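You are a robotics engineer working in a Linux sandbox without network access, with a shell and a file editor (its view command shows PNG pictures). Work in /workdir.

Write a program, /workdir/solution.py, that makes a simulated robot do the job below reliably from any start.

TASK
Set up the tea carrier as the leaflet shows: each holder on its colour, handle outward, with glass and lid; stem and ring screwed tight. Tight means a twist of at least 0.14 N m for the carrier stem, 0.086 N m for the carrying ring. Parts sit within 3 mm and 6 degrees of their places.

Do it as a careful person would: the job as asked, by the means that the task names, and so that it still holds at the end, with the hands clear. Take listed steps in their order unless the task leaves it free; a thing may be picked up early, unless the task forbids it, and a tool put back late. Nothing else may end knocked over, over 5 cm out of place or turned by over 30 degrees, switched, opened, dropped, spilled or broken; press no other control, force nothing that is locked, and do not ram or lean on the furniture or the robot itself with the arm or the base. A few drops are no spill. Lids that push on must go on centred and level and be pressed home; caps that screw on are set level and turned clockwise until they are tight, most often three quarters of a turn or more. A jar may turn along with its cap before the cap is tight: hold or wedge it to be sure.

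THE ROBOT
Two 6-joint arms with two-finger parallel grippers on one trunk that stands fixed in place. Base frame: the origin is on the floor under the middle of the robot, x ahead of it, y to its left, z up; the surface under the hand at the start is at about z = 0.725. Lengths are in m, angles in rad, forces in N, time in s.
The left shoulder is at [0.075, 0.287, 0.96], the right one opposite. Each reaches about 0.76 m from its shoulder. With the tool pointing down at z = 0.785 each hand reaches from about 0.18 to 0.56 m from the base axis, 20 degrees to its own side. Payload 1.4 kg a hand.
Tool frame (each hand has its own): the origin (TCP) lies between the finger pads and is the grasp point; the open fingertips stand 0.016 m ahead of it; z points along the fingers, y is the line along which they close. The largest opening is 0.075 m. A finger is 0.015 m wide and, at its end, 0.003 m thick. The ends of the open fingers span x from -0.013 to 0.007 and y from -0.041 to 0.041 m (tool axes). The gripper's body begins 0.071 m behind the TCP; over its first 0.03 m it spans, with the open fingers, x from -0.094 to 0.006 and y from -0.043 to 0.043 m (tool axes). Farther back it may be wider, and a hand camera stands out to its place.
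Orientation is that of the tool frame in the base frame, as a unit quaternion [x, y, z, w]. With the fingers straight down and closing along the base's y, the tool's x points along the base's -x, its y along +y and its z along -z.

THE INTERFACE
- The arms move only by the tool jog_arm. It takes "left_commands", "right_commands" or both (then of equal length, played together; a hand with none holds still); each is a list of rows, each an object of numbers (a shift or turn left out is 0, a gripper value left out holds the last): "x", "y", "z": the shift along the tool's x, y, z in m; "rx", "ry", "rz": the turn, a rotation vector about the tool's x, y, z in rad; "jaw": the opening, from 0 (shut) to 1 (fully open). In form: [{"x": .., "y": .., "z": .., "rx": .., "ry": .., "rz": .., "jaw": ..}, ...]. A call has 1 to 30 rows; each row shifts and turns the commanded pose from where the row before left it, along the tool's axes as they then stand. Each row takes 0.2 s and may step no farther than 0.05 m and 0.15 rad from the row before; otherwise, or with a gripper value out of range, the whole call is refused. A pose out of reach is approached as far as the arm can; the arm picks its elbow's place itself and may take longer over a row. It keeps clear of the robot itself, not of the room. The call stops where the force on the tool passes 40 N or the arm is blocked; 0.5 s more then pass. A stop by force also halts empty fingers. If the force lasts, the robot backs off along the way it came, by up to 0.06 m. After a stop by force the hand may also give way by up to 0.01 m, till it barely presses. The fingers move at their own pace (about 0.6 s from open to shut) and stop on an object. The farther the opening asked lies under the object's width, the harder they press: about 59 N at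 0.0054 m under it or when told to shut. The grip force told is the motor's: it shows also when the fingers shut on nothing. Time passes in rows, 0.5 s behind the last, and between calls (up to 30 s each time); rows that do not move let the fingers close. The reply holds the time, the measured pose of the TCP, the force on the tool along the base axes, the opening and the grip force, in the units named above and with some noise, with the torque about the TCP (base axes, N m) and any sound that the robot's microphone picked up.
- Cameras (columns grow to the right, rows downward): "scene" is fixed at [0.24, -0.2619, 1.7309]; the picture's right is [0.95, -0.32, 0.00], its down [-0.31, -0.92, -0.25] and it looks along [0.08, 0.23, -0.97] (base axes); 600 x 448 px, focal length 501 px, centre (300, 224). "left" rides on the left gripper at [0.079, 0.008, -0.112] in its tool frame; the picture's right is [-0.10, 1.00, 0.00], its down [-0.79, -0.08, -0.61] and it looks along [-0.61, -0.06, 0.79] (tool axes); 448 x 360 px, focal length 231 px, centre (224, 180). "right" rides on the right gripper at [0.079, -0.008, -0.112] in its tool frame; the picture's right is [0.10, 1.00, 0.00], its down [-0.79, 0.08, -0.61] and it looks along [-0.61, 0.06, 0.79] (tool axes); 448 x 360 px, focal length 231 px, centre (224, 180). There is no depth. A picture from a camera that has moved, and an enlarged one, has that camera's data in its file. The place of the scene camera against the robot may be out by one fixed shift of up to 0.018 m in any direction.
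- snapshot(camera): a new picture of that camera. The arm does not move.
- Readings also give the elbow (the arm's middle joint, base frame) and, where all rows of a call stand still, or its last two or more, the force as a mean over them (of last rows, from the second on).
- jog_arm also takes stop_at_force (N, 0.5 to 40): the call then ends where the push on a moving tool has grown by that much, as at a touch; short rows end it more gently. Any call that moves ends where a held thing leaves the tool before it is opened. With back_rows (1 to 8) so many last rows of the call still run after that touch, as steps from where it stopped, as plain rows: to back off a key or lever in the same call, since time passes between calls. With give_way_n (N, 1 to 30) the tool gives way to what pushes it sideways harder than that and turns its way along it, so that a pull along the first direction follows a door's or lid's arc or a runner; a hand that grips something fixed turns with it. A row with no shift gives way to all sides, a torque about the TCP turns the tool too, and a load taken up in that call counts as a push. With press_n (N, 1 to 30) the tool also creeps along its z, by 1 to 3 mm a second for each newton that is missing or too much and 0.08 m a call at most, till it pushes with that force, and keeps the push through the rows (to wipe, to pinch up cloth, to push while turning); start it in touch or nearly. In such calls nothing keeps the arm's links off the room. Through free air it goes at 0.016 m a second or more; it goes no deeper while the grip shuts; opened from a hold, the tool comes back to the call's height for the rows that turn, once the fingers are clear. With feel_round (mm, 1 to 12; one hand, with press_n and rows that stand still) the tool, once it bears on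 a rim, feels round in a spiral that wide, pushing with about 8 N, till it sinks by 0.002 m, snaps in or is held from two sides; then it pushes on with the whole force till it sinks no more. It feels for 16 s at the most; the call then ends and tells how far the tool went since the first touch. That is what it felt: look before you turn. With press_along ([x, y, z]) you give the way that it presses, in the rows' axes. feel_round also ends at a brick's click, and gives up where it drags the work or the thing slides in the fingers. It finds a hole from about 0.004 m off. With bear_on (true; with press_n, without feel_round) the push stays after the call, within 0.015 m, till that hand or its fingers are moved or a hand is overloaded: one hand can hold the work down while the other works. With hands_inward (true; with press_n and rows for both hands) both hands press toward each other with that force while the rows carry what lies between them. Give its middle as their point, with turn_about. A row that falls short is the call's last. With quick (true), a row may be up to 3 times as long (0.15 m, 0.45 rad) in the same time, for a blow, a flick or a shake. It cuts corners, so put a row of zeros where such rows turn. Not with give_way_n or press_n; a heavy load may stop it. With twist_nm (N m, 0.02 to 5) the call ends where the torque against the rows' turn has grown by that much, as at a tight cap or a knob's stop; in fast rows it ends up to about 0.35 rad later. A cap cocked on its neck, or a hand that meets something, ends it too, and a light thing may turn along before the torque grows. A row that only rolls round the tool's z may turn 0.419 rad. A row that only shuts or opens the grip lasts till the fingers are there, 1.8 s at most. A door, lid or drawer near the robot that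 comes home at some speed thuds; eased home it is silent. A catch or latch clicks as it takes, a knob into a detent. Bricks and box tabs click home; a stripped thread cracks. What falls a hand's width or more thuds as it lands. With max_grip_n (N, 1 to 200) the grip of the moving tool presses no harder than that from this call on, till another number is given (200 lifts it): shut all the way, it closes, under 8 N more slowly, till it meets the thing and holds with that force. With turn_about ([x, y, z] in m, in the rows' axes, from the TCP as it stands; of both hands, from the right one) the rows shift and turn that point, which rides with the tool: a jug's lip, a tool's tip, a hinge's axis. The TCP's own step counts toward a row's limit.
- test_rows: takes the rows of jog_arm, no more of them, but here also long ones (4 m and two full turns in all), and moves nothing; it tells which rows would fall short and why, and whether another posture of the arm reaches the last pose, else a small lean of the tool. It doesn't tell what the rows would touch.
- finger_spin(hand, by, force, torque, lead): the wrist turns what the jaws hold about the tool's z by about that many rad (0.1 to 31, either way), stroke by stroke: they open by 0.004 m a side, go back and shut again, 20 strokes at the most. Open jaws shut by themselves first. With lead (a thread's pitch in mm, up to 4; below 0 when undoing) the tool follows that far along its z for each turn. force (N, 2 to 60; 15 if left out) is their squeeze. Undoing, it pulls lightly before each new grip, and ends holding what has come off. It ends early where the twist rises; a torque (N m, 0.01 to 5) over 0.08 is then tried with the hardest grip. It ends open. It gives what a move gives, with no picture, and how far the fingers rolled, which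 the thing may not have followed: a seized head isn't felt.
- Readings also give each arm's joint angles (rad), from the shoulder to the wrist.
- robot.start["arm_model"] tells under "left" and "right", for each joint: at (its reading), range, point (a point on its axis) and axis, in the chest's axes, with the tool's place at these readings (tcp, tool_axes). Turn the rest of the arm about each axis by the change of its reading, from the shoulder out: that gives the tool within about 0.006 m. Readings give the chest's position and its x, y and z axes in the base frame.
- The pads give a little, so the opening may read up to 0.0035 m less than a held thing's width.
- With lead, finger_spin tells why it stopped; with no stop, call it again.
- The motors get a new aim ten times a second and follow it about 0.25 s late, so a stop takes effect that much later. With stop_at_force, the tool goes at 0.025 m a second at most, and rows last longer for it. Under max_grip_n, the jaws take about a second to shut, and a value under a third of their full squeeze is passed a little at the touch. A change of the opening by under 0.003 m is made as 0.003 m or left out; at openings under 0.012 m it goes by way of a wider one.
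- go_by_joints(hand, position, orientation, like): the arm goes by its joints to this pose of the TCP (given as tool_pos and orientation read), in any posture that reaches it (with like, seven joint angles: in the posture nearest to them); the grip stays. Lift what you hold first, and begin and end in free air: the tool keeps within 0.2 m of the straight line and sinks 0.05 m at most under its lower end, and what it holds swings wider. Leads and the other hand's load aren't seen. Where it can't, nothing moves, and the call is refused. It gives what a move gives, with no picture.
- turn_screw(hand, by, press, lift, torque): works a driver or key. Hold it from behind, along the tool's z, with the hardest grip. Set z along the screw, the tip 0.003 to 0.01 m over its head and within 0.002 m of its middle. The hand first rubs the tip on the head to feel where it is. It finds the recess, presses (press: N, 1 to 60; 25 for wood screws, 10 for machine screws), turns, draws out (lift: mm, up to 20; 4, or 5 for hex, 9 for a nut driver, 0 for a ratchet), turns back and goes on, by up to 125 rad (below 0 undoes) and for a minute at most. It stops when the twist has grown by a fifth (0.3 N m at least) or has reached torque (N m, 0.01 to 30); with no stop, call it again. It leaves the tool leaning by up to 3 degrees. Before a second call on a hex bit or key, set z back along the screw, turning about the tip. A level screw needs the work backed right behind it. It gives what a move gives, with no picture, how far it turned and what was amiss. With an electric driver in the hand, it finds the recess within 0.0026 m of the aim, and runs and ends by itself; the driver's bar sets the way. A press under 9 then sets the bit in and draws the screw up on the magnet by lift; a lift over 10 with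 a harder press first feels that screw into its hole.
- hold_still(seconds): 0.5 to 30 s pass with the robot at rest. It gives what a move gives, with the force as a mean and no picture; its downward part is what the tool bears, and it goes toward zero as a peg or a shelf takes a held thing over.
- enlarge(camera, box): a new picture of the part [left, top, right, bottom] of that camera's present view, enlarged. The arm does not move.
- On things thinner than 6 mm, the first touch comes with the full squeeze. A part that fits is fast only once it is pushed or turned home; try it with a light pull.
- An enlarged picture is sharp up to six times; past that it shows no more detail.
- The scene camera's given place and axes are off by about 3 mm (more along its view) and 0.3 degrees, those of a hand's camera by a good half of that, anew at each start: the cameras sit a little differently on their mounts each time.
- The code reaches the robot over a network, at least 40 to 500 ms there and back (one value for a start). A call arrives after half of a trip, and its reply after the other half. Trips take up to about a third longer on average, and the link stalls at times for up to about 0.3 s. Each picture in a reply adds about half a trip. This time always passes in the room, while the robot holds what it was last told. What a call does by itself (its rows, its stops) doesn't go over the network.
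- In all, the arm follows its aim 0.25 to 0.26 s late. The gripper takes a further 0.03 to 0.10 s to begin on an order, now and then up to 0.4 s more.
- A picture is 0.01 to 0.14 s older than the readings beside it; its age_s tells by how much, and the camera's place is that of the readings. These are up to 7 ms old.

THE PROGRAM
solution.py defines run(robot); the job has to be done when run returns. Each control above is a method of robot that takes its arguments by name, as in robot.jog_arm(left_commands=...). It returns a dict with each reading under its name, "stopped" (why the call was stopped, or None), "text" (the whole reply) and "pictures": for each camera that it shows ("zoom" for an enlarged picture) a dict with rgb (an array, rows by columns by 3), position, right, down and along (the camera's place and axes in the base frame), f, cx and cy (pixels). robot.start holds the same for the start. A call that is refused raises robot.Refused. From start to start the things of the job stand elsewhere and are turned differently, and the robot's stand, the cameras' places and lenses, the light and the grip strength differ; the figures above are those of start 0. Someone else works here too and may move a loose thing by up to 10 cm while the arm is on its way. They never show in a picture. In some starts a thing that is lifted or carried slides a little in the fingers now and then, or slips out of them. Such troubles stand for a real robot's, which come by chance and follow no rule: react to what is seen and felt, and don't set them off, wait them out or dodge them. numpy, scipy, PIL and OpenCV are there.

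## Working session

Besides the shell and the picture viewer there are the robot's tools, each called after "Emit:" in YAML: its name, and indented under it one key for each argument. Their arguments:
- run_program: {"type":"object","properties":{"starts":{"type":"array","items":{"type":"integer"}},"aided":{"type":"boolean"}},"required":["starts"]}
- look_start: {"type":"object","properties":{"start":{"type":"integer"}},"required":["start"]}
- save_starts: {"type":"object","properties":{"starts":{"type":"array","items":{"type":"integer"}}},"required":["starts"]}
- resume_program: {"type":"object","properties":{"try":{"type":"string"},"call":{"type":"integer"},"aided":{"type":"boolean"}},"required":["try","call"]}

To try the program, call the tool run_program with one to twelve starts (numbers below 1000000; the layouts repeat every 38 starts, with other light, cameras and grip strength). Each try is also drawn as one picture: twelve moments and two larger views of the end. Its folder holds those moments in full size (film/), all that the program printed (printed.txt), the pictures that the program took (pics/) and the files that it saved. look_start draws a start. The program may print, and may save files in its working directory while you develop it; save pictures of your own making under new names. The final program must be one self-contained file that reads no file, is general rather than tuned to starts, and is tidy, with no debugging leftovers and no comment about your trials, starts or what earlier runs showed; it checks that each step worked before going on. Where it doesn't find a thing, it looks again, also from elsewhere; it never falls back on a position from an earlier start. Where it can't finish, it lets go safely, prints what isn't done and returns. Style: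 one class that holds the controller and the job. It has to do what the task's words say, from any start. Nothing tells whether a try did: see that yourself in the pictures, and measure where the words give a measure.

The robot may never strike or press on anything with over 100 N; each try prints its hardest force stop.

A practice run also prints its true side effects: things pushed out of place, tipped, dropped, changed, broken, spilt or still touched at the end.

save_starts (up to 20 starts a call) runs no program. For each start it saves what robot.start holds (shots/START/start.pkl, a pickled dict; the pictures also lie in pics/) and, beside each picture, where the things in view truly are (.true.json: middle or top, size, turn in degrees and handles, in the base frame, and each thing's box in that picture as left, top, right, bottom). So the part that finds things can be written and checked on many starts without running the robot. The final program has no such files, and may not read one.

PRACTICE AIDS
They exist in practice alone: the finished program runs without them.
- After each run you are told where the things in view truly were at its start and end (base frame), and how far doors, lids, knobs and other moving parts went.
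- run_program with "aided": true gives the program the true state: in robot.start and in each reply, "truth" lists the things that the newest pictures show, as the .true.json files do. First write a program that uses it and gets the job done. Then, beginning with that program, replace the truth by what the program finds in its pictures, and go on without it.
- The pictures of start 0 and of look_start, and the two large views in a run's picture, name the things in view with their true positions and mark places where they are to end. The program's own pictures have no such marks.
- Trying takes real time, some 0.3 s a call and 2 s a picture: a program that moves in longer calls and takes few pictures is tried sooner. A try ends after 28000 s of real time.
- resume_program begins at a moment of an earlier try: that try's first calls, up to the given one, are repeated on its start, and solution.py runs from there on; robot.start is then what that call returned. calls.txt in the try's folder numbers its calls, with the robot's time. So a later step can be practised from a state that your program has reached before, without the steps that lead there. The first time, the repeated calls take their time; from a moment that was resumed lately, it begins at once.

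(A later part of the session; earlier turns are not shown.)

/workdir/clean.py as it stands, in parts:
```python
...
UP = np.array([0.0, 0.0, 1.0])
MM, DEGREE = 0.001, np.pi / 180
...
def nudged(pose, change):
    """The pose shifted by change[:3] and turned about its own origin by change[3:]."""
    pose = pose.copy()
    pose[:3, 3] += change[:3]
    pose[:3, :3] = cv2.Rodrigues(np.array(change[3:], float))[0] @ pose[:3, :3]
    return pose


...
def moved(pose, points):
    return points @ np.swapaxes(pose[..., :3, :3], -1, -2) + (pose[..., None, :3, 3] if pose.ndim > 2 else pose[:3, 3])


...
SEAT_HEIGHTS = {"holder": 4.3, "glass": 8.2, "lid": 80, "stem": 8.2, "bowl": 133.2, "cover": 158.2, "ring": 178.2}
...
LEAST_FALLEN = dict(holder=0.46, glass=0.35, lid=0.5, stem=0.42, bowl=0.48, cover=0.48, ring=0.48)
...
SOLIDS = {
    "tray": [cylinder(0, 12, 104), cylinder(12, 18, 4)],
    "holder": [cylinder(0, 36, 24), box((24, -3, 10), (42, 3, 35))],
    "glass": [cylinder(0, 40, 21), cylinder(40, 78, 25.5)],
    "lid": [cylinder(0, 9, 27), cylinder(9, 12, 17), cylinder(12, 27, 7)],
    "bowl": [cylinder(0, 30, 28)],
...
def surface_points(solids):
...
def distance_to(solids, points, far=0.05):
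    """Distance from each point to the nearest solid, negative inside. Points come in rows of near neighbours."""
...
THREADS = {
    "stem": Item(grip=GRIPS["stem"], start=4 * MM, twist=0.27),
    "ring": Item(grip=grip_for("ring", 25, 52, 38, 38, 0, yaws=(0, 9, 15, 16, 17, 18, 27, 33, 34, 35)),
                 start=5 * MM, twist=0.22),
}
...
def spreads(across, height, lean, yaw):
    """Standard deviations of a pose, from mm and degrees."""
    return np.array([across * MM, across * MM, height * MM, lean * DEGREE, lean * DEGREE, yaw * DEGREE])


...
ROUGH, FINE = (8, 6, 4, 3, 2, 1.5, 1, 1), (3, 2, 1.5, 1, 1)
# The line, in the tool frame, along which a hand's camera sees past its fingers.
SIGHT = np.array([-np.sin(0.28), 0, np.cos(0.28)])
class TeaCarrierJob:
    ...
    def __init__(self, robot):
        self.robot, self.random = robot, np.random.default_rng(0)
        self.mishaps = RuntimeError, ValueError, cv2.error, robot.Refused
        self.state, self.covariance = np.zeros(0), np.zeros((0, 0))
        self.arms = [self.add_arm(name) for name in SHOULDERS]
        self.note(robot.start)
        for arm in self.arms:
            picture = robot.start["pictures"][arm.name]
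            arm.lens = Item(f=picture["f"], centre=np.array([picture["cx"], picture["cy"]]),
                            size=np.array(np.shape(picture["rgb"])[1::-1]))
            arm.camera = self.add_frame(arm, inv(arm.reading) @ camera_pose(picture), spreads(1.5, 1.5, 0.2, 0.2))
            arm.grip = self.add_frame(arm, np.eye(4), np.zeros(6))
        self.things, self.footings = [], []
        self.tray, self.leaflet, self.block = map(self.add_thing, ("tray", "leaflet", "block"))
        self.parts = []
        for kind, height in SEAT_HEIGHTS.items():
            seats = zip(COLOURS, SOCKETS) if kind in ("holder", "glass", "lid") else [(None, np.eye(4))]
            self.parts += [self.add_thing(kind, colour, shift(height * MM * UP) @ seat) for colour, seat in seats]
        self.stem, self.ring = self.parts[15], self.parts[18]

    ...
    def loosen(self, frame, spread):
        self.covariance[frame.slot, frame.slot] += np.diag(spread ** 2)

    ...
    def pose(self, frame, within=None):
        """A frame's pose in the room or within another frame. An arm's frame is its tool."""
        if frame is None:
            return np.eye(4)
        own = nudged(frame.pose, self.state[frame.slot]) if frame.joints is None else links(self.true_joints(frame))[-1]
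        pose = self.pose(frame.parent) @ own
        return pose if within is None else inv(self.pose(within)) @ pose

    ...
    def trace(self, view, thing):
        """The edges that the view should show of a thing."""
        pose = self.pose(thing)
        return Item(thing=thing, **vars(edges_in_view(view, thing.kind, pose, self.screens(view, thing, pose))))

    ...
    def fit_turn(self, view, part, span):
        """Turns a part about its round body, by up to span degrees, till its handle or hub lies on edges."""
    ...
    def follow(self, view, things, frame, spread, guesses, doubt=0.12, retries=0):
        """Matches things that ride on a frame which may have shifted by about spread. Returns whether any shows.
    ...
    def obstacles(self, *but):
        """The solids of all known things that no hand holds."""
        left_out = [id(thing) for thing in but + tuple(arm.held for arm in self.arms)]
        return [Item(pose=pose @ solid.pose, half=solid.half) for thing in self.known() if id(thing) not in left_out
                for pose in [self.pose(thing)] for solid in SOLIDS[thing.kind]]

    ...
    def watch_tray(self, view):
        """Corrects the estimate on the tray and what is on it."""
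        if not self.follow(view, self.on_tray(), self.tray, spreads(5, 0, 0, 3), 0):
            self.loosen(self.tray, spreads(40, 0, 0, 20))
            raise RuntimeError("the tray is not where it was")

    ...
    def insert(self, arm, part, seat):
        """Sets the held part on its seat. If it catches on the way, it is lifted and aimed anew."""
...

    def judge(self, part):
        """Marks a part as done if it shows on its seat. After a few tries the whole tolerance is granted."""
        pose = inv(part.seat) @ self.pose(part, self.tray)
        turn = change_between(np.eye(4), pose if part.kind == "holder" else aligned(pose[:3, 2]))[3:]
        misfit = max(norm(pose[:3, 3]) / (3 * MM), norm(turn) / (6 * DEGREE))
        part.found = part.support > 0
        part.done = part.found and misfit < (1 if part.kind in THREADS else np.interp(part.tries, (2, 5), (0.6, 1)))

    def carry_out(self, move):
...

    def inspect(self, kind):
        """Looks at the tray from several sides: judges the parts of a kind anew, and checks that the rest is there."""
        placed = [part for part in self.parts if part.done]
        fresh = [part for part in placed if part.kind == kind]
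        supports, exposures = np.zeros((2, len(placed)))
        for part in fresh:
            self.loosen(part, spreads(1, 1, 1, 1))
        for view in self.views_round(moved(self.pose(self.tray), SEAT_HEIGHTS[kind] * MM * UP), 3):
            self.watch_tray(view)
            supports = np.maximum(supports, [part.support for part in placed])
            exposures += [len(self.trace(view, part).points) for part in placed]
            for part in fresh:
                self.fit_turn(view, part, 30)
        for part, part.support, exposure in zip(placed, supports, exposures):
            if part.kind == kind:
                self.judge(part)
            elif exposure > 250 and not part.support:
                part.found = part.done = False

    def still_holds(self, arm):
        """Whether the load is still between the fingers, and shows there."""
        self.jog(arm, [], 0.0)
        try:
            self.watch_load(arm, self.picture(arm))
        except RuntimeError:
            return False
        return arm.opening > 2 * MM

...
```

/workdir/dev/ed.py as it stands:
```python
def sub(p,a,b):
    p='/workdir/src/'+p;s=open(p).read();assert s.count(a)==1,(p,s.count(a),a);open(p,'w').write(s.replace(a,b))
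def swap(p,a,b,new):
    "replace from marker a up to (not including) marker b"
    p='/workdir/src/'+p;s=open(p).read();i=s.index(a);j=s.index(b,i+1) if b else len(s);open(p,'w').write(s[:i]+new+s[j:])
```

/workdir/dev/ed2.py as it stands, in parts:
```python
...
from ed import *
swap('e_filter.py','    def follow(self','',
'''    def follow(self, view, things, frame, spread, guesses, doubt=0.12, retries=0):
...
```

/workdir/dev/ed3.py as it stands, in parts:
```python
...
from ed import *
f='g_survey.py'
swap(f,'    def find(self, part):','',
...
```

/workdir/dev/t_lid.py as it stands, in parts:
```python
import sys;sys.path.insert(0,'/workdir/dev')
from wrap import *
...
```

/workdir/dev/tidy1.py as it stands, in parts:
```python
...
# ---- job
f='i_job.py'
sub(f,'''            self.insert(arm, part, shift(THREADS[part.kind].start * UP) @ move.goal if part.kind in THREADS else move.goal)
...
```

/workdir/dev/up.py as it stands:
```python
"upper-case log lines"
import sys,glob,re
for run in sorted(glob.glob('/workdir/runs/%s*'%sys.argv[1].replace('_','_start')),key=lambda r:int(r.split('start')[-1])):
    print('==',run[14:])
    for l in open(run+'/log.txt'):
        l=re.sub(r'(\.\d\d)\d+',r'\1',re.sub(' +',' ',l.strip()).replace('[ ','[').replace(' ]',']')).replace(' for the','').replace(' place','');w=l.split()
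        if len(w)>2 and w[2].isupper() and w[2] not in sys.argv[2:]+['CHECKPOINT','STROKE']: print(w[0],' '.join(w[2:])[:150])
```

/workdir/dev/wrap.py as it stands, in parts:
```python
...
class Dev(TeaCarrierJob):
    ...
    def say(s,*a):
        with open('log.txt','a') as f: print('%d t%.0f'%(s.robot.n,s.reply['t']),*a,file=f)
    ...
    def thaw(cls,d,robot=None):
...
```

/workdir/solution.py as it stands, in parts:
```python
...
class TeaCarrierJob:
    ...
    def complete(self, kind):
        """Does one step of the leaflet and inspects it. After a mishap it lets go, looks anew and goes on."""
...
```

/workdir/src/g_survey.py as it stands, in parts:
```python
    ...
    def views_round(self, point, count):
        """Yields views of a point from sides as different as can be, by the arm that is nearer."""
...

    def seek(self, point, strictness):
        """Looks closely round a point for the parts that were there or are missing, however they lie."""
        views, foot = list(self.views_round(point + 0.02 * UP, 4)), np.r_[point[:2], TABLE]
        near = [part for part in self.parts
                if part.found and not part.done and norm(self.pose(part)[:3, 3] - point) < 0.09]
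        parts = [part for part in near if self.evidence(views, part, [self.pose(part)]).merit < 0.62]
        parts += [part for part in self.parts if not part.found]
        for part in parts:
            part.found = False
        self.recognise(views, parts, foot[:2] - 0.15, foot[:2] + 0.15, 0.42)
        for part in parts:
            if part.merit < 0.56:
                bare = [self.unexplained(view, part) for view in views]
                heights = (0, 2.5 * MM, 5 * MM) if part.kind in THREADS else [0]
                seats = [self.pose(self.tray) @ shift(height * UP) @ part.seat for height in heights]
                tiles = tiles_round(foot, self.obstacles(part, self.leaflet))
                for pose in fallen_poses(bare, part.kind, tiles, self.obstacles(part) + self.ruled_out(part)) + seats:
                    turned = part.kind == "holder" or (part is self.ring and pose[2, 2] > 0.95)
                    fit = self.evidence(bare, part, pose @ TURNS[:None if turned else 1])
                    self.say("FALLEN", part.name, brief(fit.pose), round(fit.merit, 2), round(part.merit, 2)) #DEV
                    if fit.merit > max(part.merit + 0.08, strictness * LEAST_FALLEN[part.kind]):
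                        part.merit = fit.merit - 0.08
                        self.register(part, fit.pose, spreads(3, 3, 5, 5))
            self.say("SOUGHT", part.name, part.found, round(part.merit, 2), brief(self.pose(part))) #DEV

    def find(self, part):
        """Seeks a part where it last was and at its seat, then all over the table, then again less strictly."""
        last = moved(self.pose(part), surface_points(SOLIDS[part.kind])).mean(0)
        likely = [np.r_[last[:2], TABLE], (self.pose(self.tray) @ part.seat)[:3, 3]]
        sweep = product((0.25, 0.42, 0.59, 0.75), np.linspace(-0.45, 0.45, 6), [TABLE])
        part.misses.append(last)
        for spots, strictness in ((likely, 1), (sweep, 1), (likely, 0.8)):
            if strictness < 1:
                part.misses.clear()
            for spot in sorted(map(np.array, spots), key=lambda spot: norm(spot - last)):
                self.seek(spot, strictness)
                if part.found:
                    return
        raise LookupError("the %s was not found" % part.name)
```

```bash
cd /workdir; cp -r src dev/src_038; cat dev/ed.py; cat > dev/p1.py <<'E'
import sys;sys.path.insert(0,'/workdir/dev')
from ed import *
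sub('i_job.py','''    def judge(self, part):
        """Marks a part as done if it shows on its seat. After a few tries the whole tolerance is granted."""
''','''    def judge(self, part, lenient=False):
        """Marks a part as done if it shows on its seat. At first it has to be well within the tolerance."""
''')
sub('i_job.py','''        part.found = part.support > 0
        part.done = part.found and misfit < (1 if part.kind in THREADS else np.interp(part.tries, (2, 5), (0.6, 1)))
''','''        allowed = 1 if lenient or part.kind in THREADS else np.interp(part.tries, (2, 5), (0.6, 1))
        part.found = part.support > 0
        part.done = part.found and misfit < allowed
''')
swap('i_job.py','    def inspect(self, kind):','    def still_holds','''    def look_again(self, part):
        """Judges a part of an earlier step anew, allowing that it may have been nudged."""
        supports = [0.0]
        for view in self.views_round(self.pose(part)[:3, 3], 3):
            self.watch_tray(view)
            self.follow(view, [part], part, spreads(4, 2, 8, 0), 12)
            supports.append(part.support)
        part.support = max(supports)
        self.judge(part, lenient=True)

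    def inspect(self, kind):
        """Looks at the tray from several sides: judges the parts of a kind anew, and checks that the rest is there.

        Lids are easily nudged, so they have to show plainly, but only once no fallen part can be lying on them."""
        placed = [part for part in self.parts if part.done]
        fresh = [part for part in placed if part.kind == kind]
        closing = all(part.done for part in self.parts if part.kind == kind)
        supports, exposures = np.zeros((2, len(placed)))
        for part in fresh:
            self.loosen(part, spreads(1, 1, 1, 1))
        for view in self.views_round(moved(self.pose(self.tray), SEAT_HEIGHTS[kind] * MM * UP), 3):
            self.watch_tray(view)
            supports = np.maximum(supports, [part.support for part in placed])
            exposures += [len(self.trace(view, part).points) for part in placed]
            for part in fresh:
                self.fit_turn(view, part, 30)
        self.say("EXPOSED", kind, [(p.kind[0], int(e), round(float(s), 2)) for p, s, e in zip(placed, supports, exposures)]) #DEV
        for part, part.support, exposure in zip(placed, supports, exposures):
            if part.kind == kind:
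                self.judge(part)
            elif (closing and part.support < 0.5) if part.kind == "lid" else (exposure > 250 and not part.support):
                self.say("DOUBTED", part.name, exposure) #DEV
                self.look_again(part)

''')
sub('g_survey.py','''    def seek(self, point, strictness):
''','''    def can_rest(self, part, pose):
        """Whether a part could stay in that pose. On a slant, it needs the tray or another part to lean on."""
        corners = moved(pose, surface_points(SOLIDS[part.kind]))
        return not 0.35 < pose[2, 2] < 0.93 or distance_to(self.obstacles(part, self.leaflet), corners).min() < 6 * MM

    def seek(self, point, strictness):
''')
sub('g_survey.py','''        near = [part for part in self.parts
''','''        if not views:
            return
        near = [part for part in self.parts
''')
sub('g_survey.py','''                    if fit.merit > max(part.merit + 0.08, strictness * LEAST_FALLEN[part.kind]):
''','''                    plain = fit.merit > max(part.merit + 0.08, strictness * LEAST_FALLEN[part.kind])
                    if plain and self.can_rest(part, pose):
''')
E
python dev/p1.py; python dev/build.py; awk 'length>120' clean.py | head
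cat > dev/t_sup.py <<'E'
"best-of-3 lid supports at closing inspections of later steps"
import glob,re
for run in sorted(glob.glob('/workdir/runs/03[458]_*')):
    L=open(run+'/log.txt').read().split('\n');out=[]
    for i,l in enumerate(L):
        if 'CHECKPOINT' in l and l.split()[-1] in('bowl','cover','ring') or i==len(L)-1:
            f=[x for x in L[:i] if ' follow ' in x and 'tray:' in x][-3:]
            out.append([[float(a) for a in re.findall(r'lid:([0-9.]+)',x)] for x in f])
    print(run[14:],[ ('%d/%d/%d'%tuple(map(len,o)), min(min(x or [0]) for x in o)) for o in out if len(o)==3])
E
python dev/t_sup.py
```

```text
def sub(p,a,b):
    p='/workdir/src/'+p;s=open(p).read();assert s.count(a)==1,(p,s.count(a),a);open(p,'w').write(s.replace(a,b))
def swap(p,a,b,new):
    "replace from marker a up to (not including) marker b"
    p='/workdir/src/'+p;s=open(p).read();i=s.index(a);j=s.index(b,i+1) if b else len(s);open(p,'w').write(s[:i]+new+s[j:])
034_start102 [('5/5/5', 0.57), ('5/5/4', 0.67), ('5/5/4', 0.69), ('5/4/5', 0.36)]
034_start116 [('5/5/5', 0.54), ('5/5/5', 0.7), ('5/5/5', 0.66), ('5/5/5', 0.58)]
034_start128 [('5/4/5', 0.67), ('5/5/5', 0.37), ('5/5/5', 0.64), ('5/5/4', 0.68)]
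034_start133 [('5/5/4', 0.53), ('4/5/5', 0.56), ('5/5/4', 0.6), ('4/5/5', 0.56)]
034_start140 [('4/5/5', 0.64), ('5/5/4', 0.67), ('5/5/4', 0.72), ('5/4/4', 0.38)]
034_start58 [('5/5/5', 0.56), ('5/5/5', 0.65), ('5/5/5', 0.63), ('5/5/4', 0.65)]
034_start59 [('5/5/4', 0.65), ('5/5/5', 0.53), ('5/5/4', 0.61), ('5/4/4', 0.59)]
034_start62 [('5/4/5', 0.61), ('5/5/5', 0.6), ('5/4/5', 0.58), ('5/4/5', 0.54)]
034_start79 [('5/5/4', 0.6), ('5/5/5', 0.53), ('5/5/5', 0.57), ('5/5/5', 0.54)]
034_start87 [('5/5/5', 0.67), ('5/5/5', 0.36), ('5/5/5', 0.62), ('5/5/5', 0.6)]
035_start28 [('5/5/4', 0.65), ('5/5/5', 0.6), ('4/5/4', 0.57), ('5/5/5', 0.57)]
035_start29 [('5/5/4', 0.6), ('5/5/5', 0.56), ('5/5/5', 0.57), ('4/5/5', 0.59)]
035_start30 [('5/5/5', 0.58), ('5/5/5', 0.7), ('4/5/5', 0.71), ('5/5/5', 0.64)]
035_start31 [('5/4/4', 0.62), ('5/5/5', 0.61), ('5/5/5', 0.48), ('5/5/4', 0.61)]
035_start32 [('4/5/5', 0.63), ('5/5/5', 0.44), ('5/5/4', 0.56), ('4/5/5', 0.59)]
035_start33 [('5/4/5', 0.57), ('5/5/5', 0.6), ('5/5/5', 0.62), ('5/5/5', 0.65)]
035_start34 [('5/4/5', 0.61), ('5/5/4', 0.73), ('5/5/5', 0.6), ('5/5/4', 0.7)]
035_start35 [('5/5/5', 0.64), ('5/5/5', 0.73), ('5/5/5', 0.56), ('4/5/5', 0.7)]
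035_start36 [('5/5/5', 0.56), ('5/5/5', 0.32), ('5/5/4', 0.66), ('5/5/5', 0.5)]
035_start37 [('5/4/5', 0.7), ('5/5/5', 0.59), ('5/5/5', 0.71), ('5/5/4', 0.71)]
038_start261 [('4/4/5', 0.71), ('5/5/5', 0.7), ('5/5/5', 0.6), ('4/5/4', 0.34)]
038_start272 [('5/4/5', 0.62), ('5/5/5', 0.4), ('5/5/5', 0.66)]
038_start283 [('5/5/5', 0.57), ('4/4/4', 0.66)]
038_start294 [('5/5/4', 0.67), ('5/5/5', 0.62), ('4/5/5', 0.59), ('4/4/3', 0.64)]
038_start300 [('5/5/5', 0.63), ('5/5/4', 0.42), ('5/5/5', 0.38), ('5/5/5', 0.51)]
038_start305 [('4/5/5', 0.68), ('4/4/3', 0.36)]
038_start316 [('3/3/3', 0.7)]
038_start327 [('5/5/5', 0.51), ('5/5/5', 0.39), ('5/5/5', 0.51), ('5/5/4', 0.47)]
038_start338 [('5/5/5', 0.7), ('5/5/5', 0.71), ('5/5/5', 0.65), ('5/5/4', 0.74)]
038_start349 [('5/5/5', 0.63), ('5/5/5', 0.65), ('5/5/5', 0.68), ('5/5/4', 0.73)]
```

```bash
cd /workdir; ls dev/sol_* ; for f in $(ls dev/sol_* | grep -v -E "dev.py|drop.py" | tail -3); do echo "## $f"; cat $f; done; sed -n '838,853p' runs/038_start261/calls.txt | cut -c1-100; sed -n '1160,1166p' runs/038_start261/calls.txt | cut -c1-100; sed -n '710,718p' runs/038_start305/calls.txt | cut -c1-100
```

```text
dev/sol_dev.py
dev/sol_drop.py
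838 1786.9 s jog_arm
839 1788.2 s jog_arm
840 1791.2 s jog_arm
841 1791.3 s snapshot
842 1797.9 s jog_arm
843 1797.9 s enlarge
844 1806.5 s jog_arm
845 1809.3 s jog_arm
846 1813.2 s jog_arm
847 1813.3 s enlarge
848 1818.4 s jog_arm
849 1818.5 s enlarge
850 1821.9 s jog_arm
851 1822.0 s enlarge
852 1824.7 s jog_arm
853 1824.7 s enlarge
1160 2388.4 s enlarge
1161 2391.2 s jog_arm
1162 2391.3 s enlarge
1163 2398.4 s jog_arm
1164 2402.4 s jog_arm
1165 2402.4 s enlarge
1166 2406.1 s jog_arm
710 1427.8 s jog_arm
711 1427.9 s enlarge
712 1435.9 s jog_arm
713 1437.3 s jog_arm
714 1441.0 s jog_arm
715 1441.1 s snapshot
716 1445.1 s jog_arm
717 1445.3 s enlarge
718 1452.9 s jog_arm
```

```bash
cd /workdir; cat > dev/sol_res.py <<'E'
import sys,os
sys.path.insert(0,'/workdir/dev')
from wrap import *
CASES={'261':('038_start261',1165,'ring'),'305':('038_start305',717,'bowl')}
def run(robot):
    key=[k for k in CASES if 'start'+k in os.getcwd()][0];r,n,kind=CASES[key]
    J=Dev.thaw('/workdir/runs/%s/views/%04d.pkl'%(r,n),robot)
    try:
        J.inspect(kind);J.complete(kind);J.run()
    except Exception: J.say(traceback.format_exc());print(traceback.format_exc()[-400:])
E
cp dev/sol_res.py solution.py
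```

```text
(no output)
```

Emit:
resume_program:
  try: "038_start261"
  call: 1165

```text
start 261: the program ran to its end; ended at 2484 s after 42 calls; force stops 0; side effects: none; picture: runs/039_start261/film.png
truly, at the start (base frame, m): tea carrier middle [0.332, -0.093, 0.734], turned -91.0 degrees; red glass holder middle [0.359, 0.062, 0.743], turned 8.0 degrees; small tea glass middle [0.238, -0.28, 0.764], turned -91.0 degrees; tea lid middle [0.548, 0.136, 0.738], turned -152.0 degrees; yellow glass holder middle [0.258, 0.165, 0.743], turned 170.0 degrees; small tea glass middle [0.55, -0.345, 0.764], turned -21.0 degrees; tea lid middle [0.567, 0.007, 0.738], turned -72.0 degrees; green glass holder middle [0.256, 0.072, 0.743], turned 26.0 degrees; small tea glass middle [0.421, -0.272, 0.764], turned 11.0 degrees; tea lid middle [0.531, -0.08, 0.738], turned -69.0 degrees; blue glass holder middle [0.461, 0.074, 0.743], turned 73.0 degrees; small tea glass middle [0.219, -0.352, 0.764], turned -166.0 degrees; tea lid middle [0.533, -0.165, 0.738], turned -91.0 degrees; white glass holder middle [0.359, 0.209, 0.743], turned -124.0 degrees; small tea glass middle [0.299, -0.373, 0.764], turned -106.0 degrees; tea lid middle [0.515, -0.245, 0.738], turned 67.0 degrees
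truly, at the end (base frame, m): tea carrier middle [0.332, -0.093, 0.734], turned -91.0 degrees; red glass holder middle [0.258, -0.091, 0.747], turned 178.0 degrees; small tea glass middle [0.312, -0.031, 0.772], turned -54.0 degrees; tea lid middle [0.387, -0.056, 0.819], turned 163.0 degrees; yellow glass holder middle [0.307, -0.164, 0.747], turned -109.0 degrees; small tea glass middle [0.266, -0.092, 0.772], turned 15.0 degrees; tea lid middle [0.313, -0.031, 0.819], turned -104.0 degrees; green glass holder middle [0.391, -0.138, 0.747], turned -38.0 degrees; small tea glass middle [0.31, -0.155, 0.772], turned 33.0 degrees; tea lid middle [0.385, -0.133, 0.819], turned -76.0 degrees; blue glass holder middle [0.394, -0.051, 0.747], turned 35.0 degrees; small tea glass middle [0.384, -0.133, 0.772], turned 177.0 degrees; tea lid middle [0.311, -0.155, 0.819], turned -79.0 degrees; white glass holder middle [0.31, -0.022, 0.747], turned 106.0 degrees; small tea glass middle [0.386, -0.056, 0.772], turned -60.0 degrees; tea lid middle [0.266, -0.092, 0.819], turned 107.0 degrees
Not done: nothing
```

```bash
cd /workdir; python dev/up.py 039 FALLEN | head -60
```

```text
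== 039_start261
1171 EXPOSED ring [('h', 15, 0.43), ('h', 9, 0.0), ('h', 212, 0.54), ('h', 162, 0.45), ('h', 290, 0.57), ('g', 78, 0.52), ('g', 40, 0.68), ('g', 275, 0.6),
1171 DOUBTED lid blue 118.0
1177 JUDGED lid blue False 0.7 [-4.1 -7.7 4.] [-14.5 4.2 -39.6] 3.21
1177 JUDGED ring True 0.74 [0.2 0.1 0.] [-0.1 -0.1 -130.9] 0.08
1177 PLAN lid blue right 2.14 seat 4.84
1199 JUDGED lid blue True 0.75 [0.6 -0. 0.1] [-0.3 0.2 -60.2] 0.19
1206 EXPOSED ring [('h', 66, 0.52), ('h', 5, 0.0), ('h', 225, 0.57), ('h', 169, 0.45), ('h', 275, 0.58), ('g', 122, 0.53), ('g', 26, 0.75), ('g', 306, 0.64
1206 JUDGED ring True 0.73 [0.3 0. 0.1] [0.1 -0.2 -130.9] 0.1
```

Emit:
resume_program:
  try: "038_start305"
  call: 717

```text
start 305: the program ran to its end; ended at 10534 s after 1910 calls; force stops 0; side effects: none; picture: runs/040_start305/film.png
truly, at the start (base frame, m): tea carrier middle [0.465, -0.007, 0.734], turned -89.0 degrees; red glass holder middle [0.457, 0.178, 0.743], turned 35.0 degrees; small tea glass middle [0.346, -0.164, 0.764], turned -55.0 degrees; tea lid middle [0.653, 0.181, 0.738], turned -84.0 degrees; yellow glass holder middle [0.358, 0.282, 0.743], turned 105.0 degrees; small tea glass middle [0.449, -0.185, 0.764], turned 80.0 degrees; tea lid middle [0.631, 0.082, 0.738], turned 19.0 degrees; green glass holder middle [0.356, 0.153, 0.743], turned 39.0 degrees; small tea glass middle [0.528, -0.163, 0.764], turned -104.0 degrees; tea lid middle [0.63, 0.005, 0.738], turned -90.0 degrees; blue glass holder middle [0.548, 0.177, 0.743], turned 56.0 degrees; small tea glass middle [0.342, -0.3, 0.764], turned 25.0 degrees; tea lid middle [0.656, -0.079, 0.738], turned 142.0 degrees; white glass holder middle [0.454, 0.27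, 0.743], turned 59.0 degrees; small tea glass middle [0.46, -0.279, 0.764], turned -82.0 degrees; tea lid middle [0.679, -0.184, 0.738], turned -15.0 degrees
truly, at the end (base frame, m): tea carrier middle [0.465, -0.007, 0.734], turned -89.0 degrees; red glass holder middle [0.391, -0.009, 0.747], turned -179.0 degrees; small tea glass middle [0.517, 0.032, 0.772], turned -40.0 degrees; tea lid middle [0.447, -0.071, 0.819], turned -119.0 degrees; yellow glass holder middle [0.443, -0.079, 0.747], turned -107.0 degrees; small tea glass middle [0.52, -0.046, 0.772], turned 134.0 degrees; tea lid middle [0.519, 0.032, 0.819], turned 6.0 degrees; green glass holder middle [0.526, -0.05, 0.747], turned -36.0 degrees; small tea glass middle [0.446, -0.071, 0.772], turned -126.0 degrees; tea lid middle [0.519, -0.045, 0.819], turned -115.0 degrees; blue glass holder middle [0.525, 0.038, 0.747], turned 37.0 degrees; small tea glass middle [0.445, 0.056, 0.772], turned 58.0 degrees; tea lid middle [0.446, 0.058, 0.819], turned 149.0 degrees; white glass holder middle [0.442, 0.063, 0.747], turned 111.0 degrees; small tea glass middle [0.399, -0.009, 0.772], turned -39.0 degrees; tea lid middle [0.398, -0.01, 0.819], turned 38.0 degrees
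Mishap: no hand can bring the bowl to its place
Mishap: no hand can bring the bowl to its place
Mishap: no hand can bring the bowl to its place
Mishap: no hand can bring the bowl to its place
Mishap: no hand can bring the bowl to its place
Mishap: no hand can bring the bowl to its place
Mishap: no hand can bring the bowl to its place
Mishap: no hand can bring the bowl to its place
Mishap: no hand can bring the bowl to its place
Mishap: no hand can bring the bowl to its place
Mishap: no hand can bring the bowl to its place
Mishap: no hand can bring the bowl to its place
Mishap: no hand can bring the bowl to its place
Mishap: no hand can bring the bowl to its place
Mishap: no hand can bring the bowl to its place
Mishap: no hand can bring the bowl to its place
Traceback (most recent call last):
  File "solution.py", line 9, in run
    J.inspect(kind);J.complete(kind);J.run()
                    ~~~~~~~~~~^^^^^^
  File "/workdir/tea.py", line 1893, in complete
    raise LookupError("the step with the %s could not be finished" % kind)
LookupError: the step with the bowl could not be finished
```

```bash
cd /workdir; python dev/up.py 040 FALLEN EXPOSED READINGS | head -70
```

```text
== 040_start305
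732 SOUGHT bowl True 0.45 [435.3 31.3 810.6] [34. -4.8 -2.6]
732 PLAN bowl left inf seat 86.21
732 MISHAP no hand can bring the bowl to its
750 SOUGHT bowl True 0.43 [436.7 31.2 809.5] [33.1 -8.6 7.3]
750 PLAN bowl left inf seat 79.86
750 MISHAP no hand can bring the bowl to its
768 SOUGHT bowl False 0.0 [436.7 31.2 809.5] [33.1 -8.6 7.3]
777 SOUGHT bowl False 0.0 [436.7 31.2 809.5] [33.1 -8.6 7.3]
786 SOUGHT bowl False 0.0 [436.7 31.2 809.5] [33.1 -8.6 7.3]
796 SOUGHT bowl False 0.0 [436.7 31.2 809.5] [33.1 -8.6 7.3]
805 SOUGHT bowl False 0.0 [436.7 31.2 809.5] [33.1 -8.6 7.3]
814 SOUGHT bowl False 0.0 [436.7 31.2 809.5] [33.1 -8.6 7.3]
824 SOUGHT bowl False 0.0 [436.7 31.2 809.5] [33.1 -8.6 7.3]
833 SOUGHT bowl False 0.0 [436.7 31.2 809.5] [33.1 -8.6 7.3]
843 SOUGHT bowl False 0.0 [436.7 31.2 809.5] [33.1 -8.6 7.3]
851 SOUGHT bowl False 0.0 [436.7 31.2 809.5] [33.1 -8.6 7.3]
860 SOUGHT bowl False 0.0 [436.7 31.2 809.5] [33.1 -8.6 7.3]
863 ROUTE 35 0.04 0.01
867 ROUTE 23 0.01 0.01
870 SOUGHT bowl False 0.0 [436.7 31.2 809.5] [33.1 -8.6 7.3]
878 SOUGHT bowl False 0.0 [436.7 31.2 809.5] [33.1 -8.6 7.3]
887 SOUGHT bowl False 0.0 [436.7 31.2 809.5] [33.1 -8.6 7.3]
895 SOUGHT bowl False 0.0 [436.7 31.2 809.5] [33.1 -8.6 7.3]
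897 ROUTE 34 0.01 0.01
901 ROUTE 25 0.03 0.01
904 SOUGHT bowl False 0.0 [436.7 31.2 809.5] [33.1 -8.6 7.3]
913 SOUGHT bowl False 0.0 [436.7 31.2 809.5] [33.1 -8.6 7.3]
921 SOUGHT bowl False 0.0 [436.7 31.2 809.5] [33.1 -8.6 7.3]
930 SOUGHT bowl False 0.0 [436.7 31.2 809.5] [33.1 -8.6 7.3]
939 SOUGHT bowl False 0.0 [436.7 31.2 809.5] [33.1 -8.6 7.3]
947 SOUGHT bowl False 0.0 [436.7 31.2 809.5] [33.1 -8.6 7.3]
956 SOUGHT bowl False 0.0 [436.7 31.2 809.5] [33.1 -8.6 7.3]
964 SOUGHT bowl False 0.0 [436.7 31.2 809.5] [33.1 -8.6 7.3]
973 SOUGHT bowl False 0.0 [436.7 31.2 809.5] [33.1 -8.6 7.3]
982 SOUGHT bowl False 0.0 [436.7 31.2 809.5] [33.1 -8.6 7.3]
991 SOUGHT bowl False 0.0 [436.7 31.2 809.5] [33.1 -8.6 7.3]
999 SOUGHT bowl True 0.43 [435.2 29.9 811.5] [32. -7. 7.7]
999 PLAN bowl left inf seat 81.26
999 MISHAP no hand can bring the bowl to its
1017 SOUGHT bowl True 0.45 [435.6 31.3 810.7] [34.1 -6.2 -0.]
1017 PLAN bowl left inf seat 84.21
1017 MISHAP no hand can bring the bowl to its
1035 SOUGHT bowl False 0.0 [435.6 31.3 810.7] [34.1 -6.2 -0.]
1044 SOUGHT bowl False 0.0 [435.6 31.3 810.7] [34.1 -6.2 -0.]
1053 SOUGHT bowl False 0.0 [435.6 31.3 810.7] [34.1 -6.2 -0.]
1063 SOUGHT bowl False 0.0 [435.6 31.3 810.7] [34.1 -6.2 -0.]
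1072 SOUGHT bowl False 0.0 [435.6 31.3 810.7] [34.1 -6.2 -0.]
1081 SOUGHT bowl False 0.0 [435.6 31.3 810.7] [34.1 -6.2 -0.]
1091 SOUGHT bowl False 0.0 [435.6 31.3 810.7] [34.1 -6.2 -0.]
1100 SOUGHT bowl False 0.0 [435.6 31.3 810.7] [34.1 -6.2 -0.]
1110 SOUGHT bowl False 0.0 [435.6 31.3 810.7] [34.1 -6.2 -0.]
1118 SOUGHT bowl False 0.0 [435.6 31.3 810.7] [34.1 -6.2 -0.]
1127 SOUGHT bowl False 0.0 [435.6 31.3 810.7] [34.1 -6.2 -0.]
1130 ROUTE 29 0.02 0.01
1134 ROUTE 27 0.01 0.01
1137 SOUGHT bowl False 0.0 [435.6 31.3 810.7] [34.1 -6.2 -0.]
1145 SOUGHT bowl False 0.0 [435.6 31.3 810.7] [34.1 -6.2 -0.]
1154 SOUGHT bowl False 0.0 [435.6 31.3 810.7] [34.1 -6.2 -0.]
1162 SOUGHT bowl False 0.0 [435.6 31.3 810.7] [34.1 -6.2 -0.]
1164 ROUTE 35 0.01 0.01
1169 ROUTE 35 0.01 0.01
1172 SOUGHT bowl False 0.0 [435.6 31.3 810.7] [34.1 -6.2 -0.]
1181 SOUGHT bowl False 0.0 [435.6 31.3 810.7] [34.1 -6.2 -0.]
1189 SOUGHT bowl False 0.0 [435.6 31.3 810.7] [34.1 -6.2 -0.]
1198 SOUGHT bowl False 0.0 [435.6 31.3 810.7] [34.1 -6.2 -0.]
1207 SOUGHT bowl False 0.0 [435.6 31.3 810.7] [34.1 -6.2 -0.]
1215 SOUGHT bowl False 0.0 [435.6 31.3 810.7] [34.1 -6.2 -0.]
1224 SOUGHT bowl False 0.0 [435.6 31.3 810.7] [34.1 -6.2 -0.]
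1232 SOUGHT bowl False 0.0 [435.6 31.3 810.7] [34.1 -6.2 -0.]
```

```bash
cd /workdir; cp dev/clean_036.py solution.py; for r in runs/03[2-58]_*; do [ -f $r/log.txt ] && echo -n "${r#runs/}:$(grep SOUGHT $r/log.txt | cut -d' ' -f1 | sort -u | wc -l) "; done; echo
cat > dev/p2.py <<'E'
import sys;sys.path.insert(0,'/workdir/dev')
from ed import *
sub('g_survey.py','''                self.seek(spot, strictness)
''','''                self.searches += 1
                if self.searches > MOST_SEARCHES:
                    raise LookupError("the search for the %s was given up" % part.name)
                self.seek(spot, strictness)
''')
sub('e_filter.py','''        self.things, self.footings = [], []
''','''        self.things, self.footings, self.searches = [], [], 0
''')
sub('e_filter.py','''# The line, in the tool frame, along''','''# At how many spots lost parts are sought, in the whole job, before it is given up.
MOST_SEARCHES = 44
# The line, in the tool frame, along''')
sub('i_job.py','''            elif (closing and part.support < 0.5) if part.kind == "lid" else (exposure > 250 and not part.support):
''','''            elif (closing and part.support < 0.5) if part.kind == "lid" else (exposure > 250 and not part.support):
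''')
E
python dev/p2.py; python dev/build.py; awk 'length>120' clean.py; grep -n -E "say\(|#DEV|traceback|pickle|open\(" clean.py; python -m pyflakes clean.py 2>&1 | head; diff dev/clean_036.py clean.py; python -c "import clean"; ps aux --sort=-%cpu | head -4 | cut -c1-150
```

```text
032_start20:1 032_start21:3 032_start22:0 032_start23:0 032_start24:2 032_start25:1 032_start26:26 032_start27:1 032_start78:0 032_start90:2 033_start19:1 033_start26:0 033_start64:1 033_start95:1 034_start102:5 034_start116:1 034_start128:0 034_start133:3 034_start140:6 034_start58:3 034_start59:4 034_start62:1 034_start79:5 034_start87:0 035_start28:1 035_start29:0 035_start30:2 035_start31:1 035_start32:2 035_start33:1 035_start34:0 035_start35:0 035_start36:4 035_start37:10 038_start261:7 038_start272:31 038_start283:61 038_start294:66 038_start300:5 038_start305:34 038_start316:100 038_start327:36 038_start338:4 038_start349:5 
python3.13: No module named pyflakes
227a228,229
> # Points throughout one tile of that search.
> CUBE = np.array(list(product(np.linspace(-0.045, 0.045, 10), repeat=3)))
496,497c498,505
< def fallen_poses(views, kind, point, taken):
<     """The likeliest poses, where its paint shows, of a part that has come to rest anyhow near a point on the table."""
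---
> def tiles_round(point, props):
>     """Middles of cubes that cover the table round a point and the solids on which a part could be propped."""
>     tiles = point + np.array(list(product((-0.09, 0, 0.09), (-0.09, 0, 0.09), (0.05, 0.14, 0.23))))
>     return tiles[(tiles[:, 2] < TABLE + 0.09) | (distance_to(props, tiles[:, None] + CUBE).min(1) < 0.01)]
> 
> 
> def fallen_poses(views, kind, tiles, taken):
>     """The likeliest poses, where its paint shows, of a part that has come to rest anyhow within the tiles."""
506,507c514
<     tiles = point + np.array(list(product((-0.09, 0, 0.09), (-0.09, 0, 0.09), [0.05])))
<     cube, small = np.array(list(product(np.linspace(-0.045, 0.045, 10), repeat=3))), [halved(view) for view in views]
---
>     small = [halved(view) for view in views]
509c516
<              for tile in tiles if paint_at(small, tile + cube).max() > 0.3]
---
>              for tile in tiles if paint_at(small, tile + CUBE).max() > 0.3]
666a674,675
> # At how many spots lost parts are sought, in the whole job, before it is given up.
> MOST_SEARCHES = 44
689c698
<         self.things, self.footings = [], []
---
>         self.things, self.footings, self.searches = [], [], 0
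715c724
<                                name="%s for the %s place" % (kind, colour) if colour else kind)
---
>                                misses=[], name="%s for the %s place" % (kind, colour) if colour else kind)
900c909
<     def follow(self, view, things, frame, spread, guesses, doubt=0.12):
---
>     def follow(self, view, things, frame, spread, guesses, doubt=0.12, retries=0):
903,905c912,915
<         An outline can lock on the wrong edges, so the match is also begun from so many random guesses."""
<         state, covariance, outcomes = self.state, self.covariance, []
<         for count in range(2 + guesses):
---
>         An outline can lock on the wrong edges, so the match is also begun from so many random guesses, and then
>         retried from near the best fit."""
>         state, covariance, best = self.state, self.covariance, Item(worth=-1.0)
>         for count in range(2 + guesses + retries):
908a919,920
>             if count >= 2 + guesses:
>                 begin = best.state + 0.4 * (begin - state)
910,913c922,925
<             outcomes.append(Item(worth=sum(trace.support * len(trace.points) for trace in seen) * (1 - doubt * share),
<                                  state=self.state, covariance=self.covariance,
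<                                  supports=[thing.support for thing in things]))
<         best = max(outcomes, key=lambda outcome: outcome.worth)
---
>             worth = sum(trace.support * len(trace.points) for trace in seen) * (1 - doubt * share)
>             if worth > best.worth:
>                 best = Item(worth=worth, state=self.state, covariance=self.covariance,
>                             supports=[thing.support for thing in things])
1155a1168,1171
>     def fit_tray(self, view):
>         """Corrects a rough estimate on the tray alone. Returns whether it shows."""
>         return self.follow(view, [self.tray], self.tray, np.zeros(6), 10, 0, 20)
> 
1168c1184
<             if self.follow(view, [self.tray], self.tray, np.zeros(6), 12, 0):
---
>             if self.fit_tray(view):
1187c1203
<             good += self.follow(self.look_at(arm, middle, 0.25), [self.tray], self.tray, np.zeros(6), 12, 0)
---
>             good += self.fit_tray(self.look_at(arm, middle, 0.25))
1223a1240,1244
>     def ruled_out(self, part):
>         """Columns round the places where the part has more than once been taken to be in vain."""
>         return [cylinder(-100, 30, 20, shift(miss)) for miss in part.misses
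>                 if sum(norm(miss - other) < 0.03 for other in part.misses) > 1]
> 
1232c1253
<             others = self.obstacles(self.block if part is self.stem else part)
---
>             others = self.obstacles(self.block if part is self.stem else part) + self.ruled_out(part)
1263c1284,1289
<     def seek(self, point):
---
>     def can_rest(self, part, pose):
>         """Whether a part could stay in that pose. On a slant, it needs the tray or another part to lean on."""
>         corners = moved(pose, surface_points(SOLIDS[part.kind]))
>         return not 0.35 < pose[2, 2] < 0.93 or distance_to(self.obstacles(part, self.leaflet), corners).min() < 6 * MM
> 
>     def seek(self, point, strictness):
1265a1292,1293
>         if not views:
>             return
1278c1306,1307
<                 for pose in fallen_poses(bare, part.kind, foot, self.obstacles(part)) + seats:
---
>                 tiles = tiles_round(foot, self.obstacles(part, self.leaflet))
>                 for pose in fallen_poses(bare, part.kind, tiles, self.obstacles(part) + self.ruled_out(part)) + seats:
1281c1310,1311
<                     if fit.merit > max(part.merit + 0.08, LEAST_FALLEN[part.kind]):
---
>                     plain = fit.merit > max(part.merit + 0.08, strictness * LEAST_FALLEN[part.kind])
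>                     if plain and self.can_rest(part, pose):
1286,1287c1316,1318
<         """Seeks a part where it last was and at its seat, and then all over the table."""
<         last, seat = self.pose(part)[:3, 3], (self.pose(self.tray) @ part.seat)[:3, 3]
---
>         """Seeks a part where it last was and at its seat, then all over the table, then again less strictly."""
>         last = moved(self.pose(part), surface_points(SOLIDS[part.kind])).mean(0)
>         likely = [np.r_[last[:2], TABLE], (self.pose(self.tray) @ part.seat)[:3, 3]]
1289c1320,1323
<         for spots in ([np.r_[last[:2], TABLE], seat], sweep):
---
>         part.misses.append(last)
>         for spots, strictness in ((likely, 1), (sweep, 1), (likely, 0.8)):
>             if strictness < 1:
>                 part.misses.clear()
1291c1325,1328
<                 self.seek(spot)
---
>                 self.searches += 1
>                 if self.searches > MOST_SEARCHES:
>                     raise LookupError("the search for the %s was given up" % part.name)
>                 self.seek(spot, strictness)
1704,1705c1741,1742
<     def judge(self, part):
<         """Marks a part as done if it shows on its seat. After a few tries the whole tolerance is granted."""
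---
>     def judge(self, part, lenient=False):
>         """Marks a part as done if it shows on its seat. At first it has to be well within the tolerance."""
1708a1746
>         allowed = 1 if lenient or part.kind in THREADS else np.interp(part.tries, (2, 5), (0.6, 1))
1710c1748
<         part.done = part.found and misfit < (1 if part.kind in THREADS else np.interp(part.tries, (2, 5), (0.6, 1)))
---
>         part.done = part.found and misfit < allowed
1741a1780,1789
>     def look_again(self, part):
>         """Judges a part of an earlier step anew, allowing that it may have been nudged."""
>         supports = [0.0]
>         for view in self.views_round(self.pose(part)[:3, 3], 3):
>             self.watch_tray(view)
>             self.follow(view, [part], part, spreads(4, 2, 8, 0), 12)
>             supports.append(part.support)
>         part.support = max(supports)
>         self.judge(part, lenient=True)
> 
1743c1791,1793
<         """Looks at the tray from several sides: judges the parts of a kind anew, and checks that the rest is there."""
---
>         """Looks at the tray from several sides: judges the parts of a kind anew, and checks that the rest is there.
> 
>         Lids are easily nudged, so they have to show plainly, but only once no fallen part can be lying on them."""
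1745a1796
>         closing = all(part.done for part in self.parts if part.kind == kind)
1758,1759c1809,1810
<             elif exposure > 250 and not part.support:
<                 part.found = part.done = False
---
>             elif (closing and part.support < 0.5) if part.kind == "lid" else (exposure > 250 and not part.support):
>                 self.look_again(part)
USER       PID %CPU %MEM    VSZ   RSS TTY      STAT START   TIME COMMAND
root         1  0.5  0.3  67300 14372 ?        S<Ll Dec29   9:08 /process_api --firecracker-init --addr 0.0.0.0:2024 --max-ws-buffer-size 32768 --bloc
agent    22508  0.3  0.0   5760  3244 ?        S    04:52   0:00 bash /dev/fd/3
```

```bash
cd /workdir; cp clean.py solution.py; cp clean.py dev/clean_041.py; cp -r src dev/src_041
```

```text
(no output)
```

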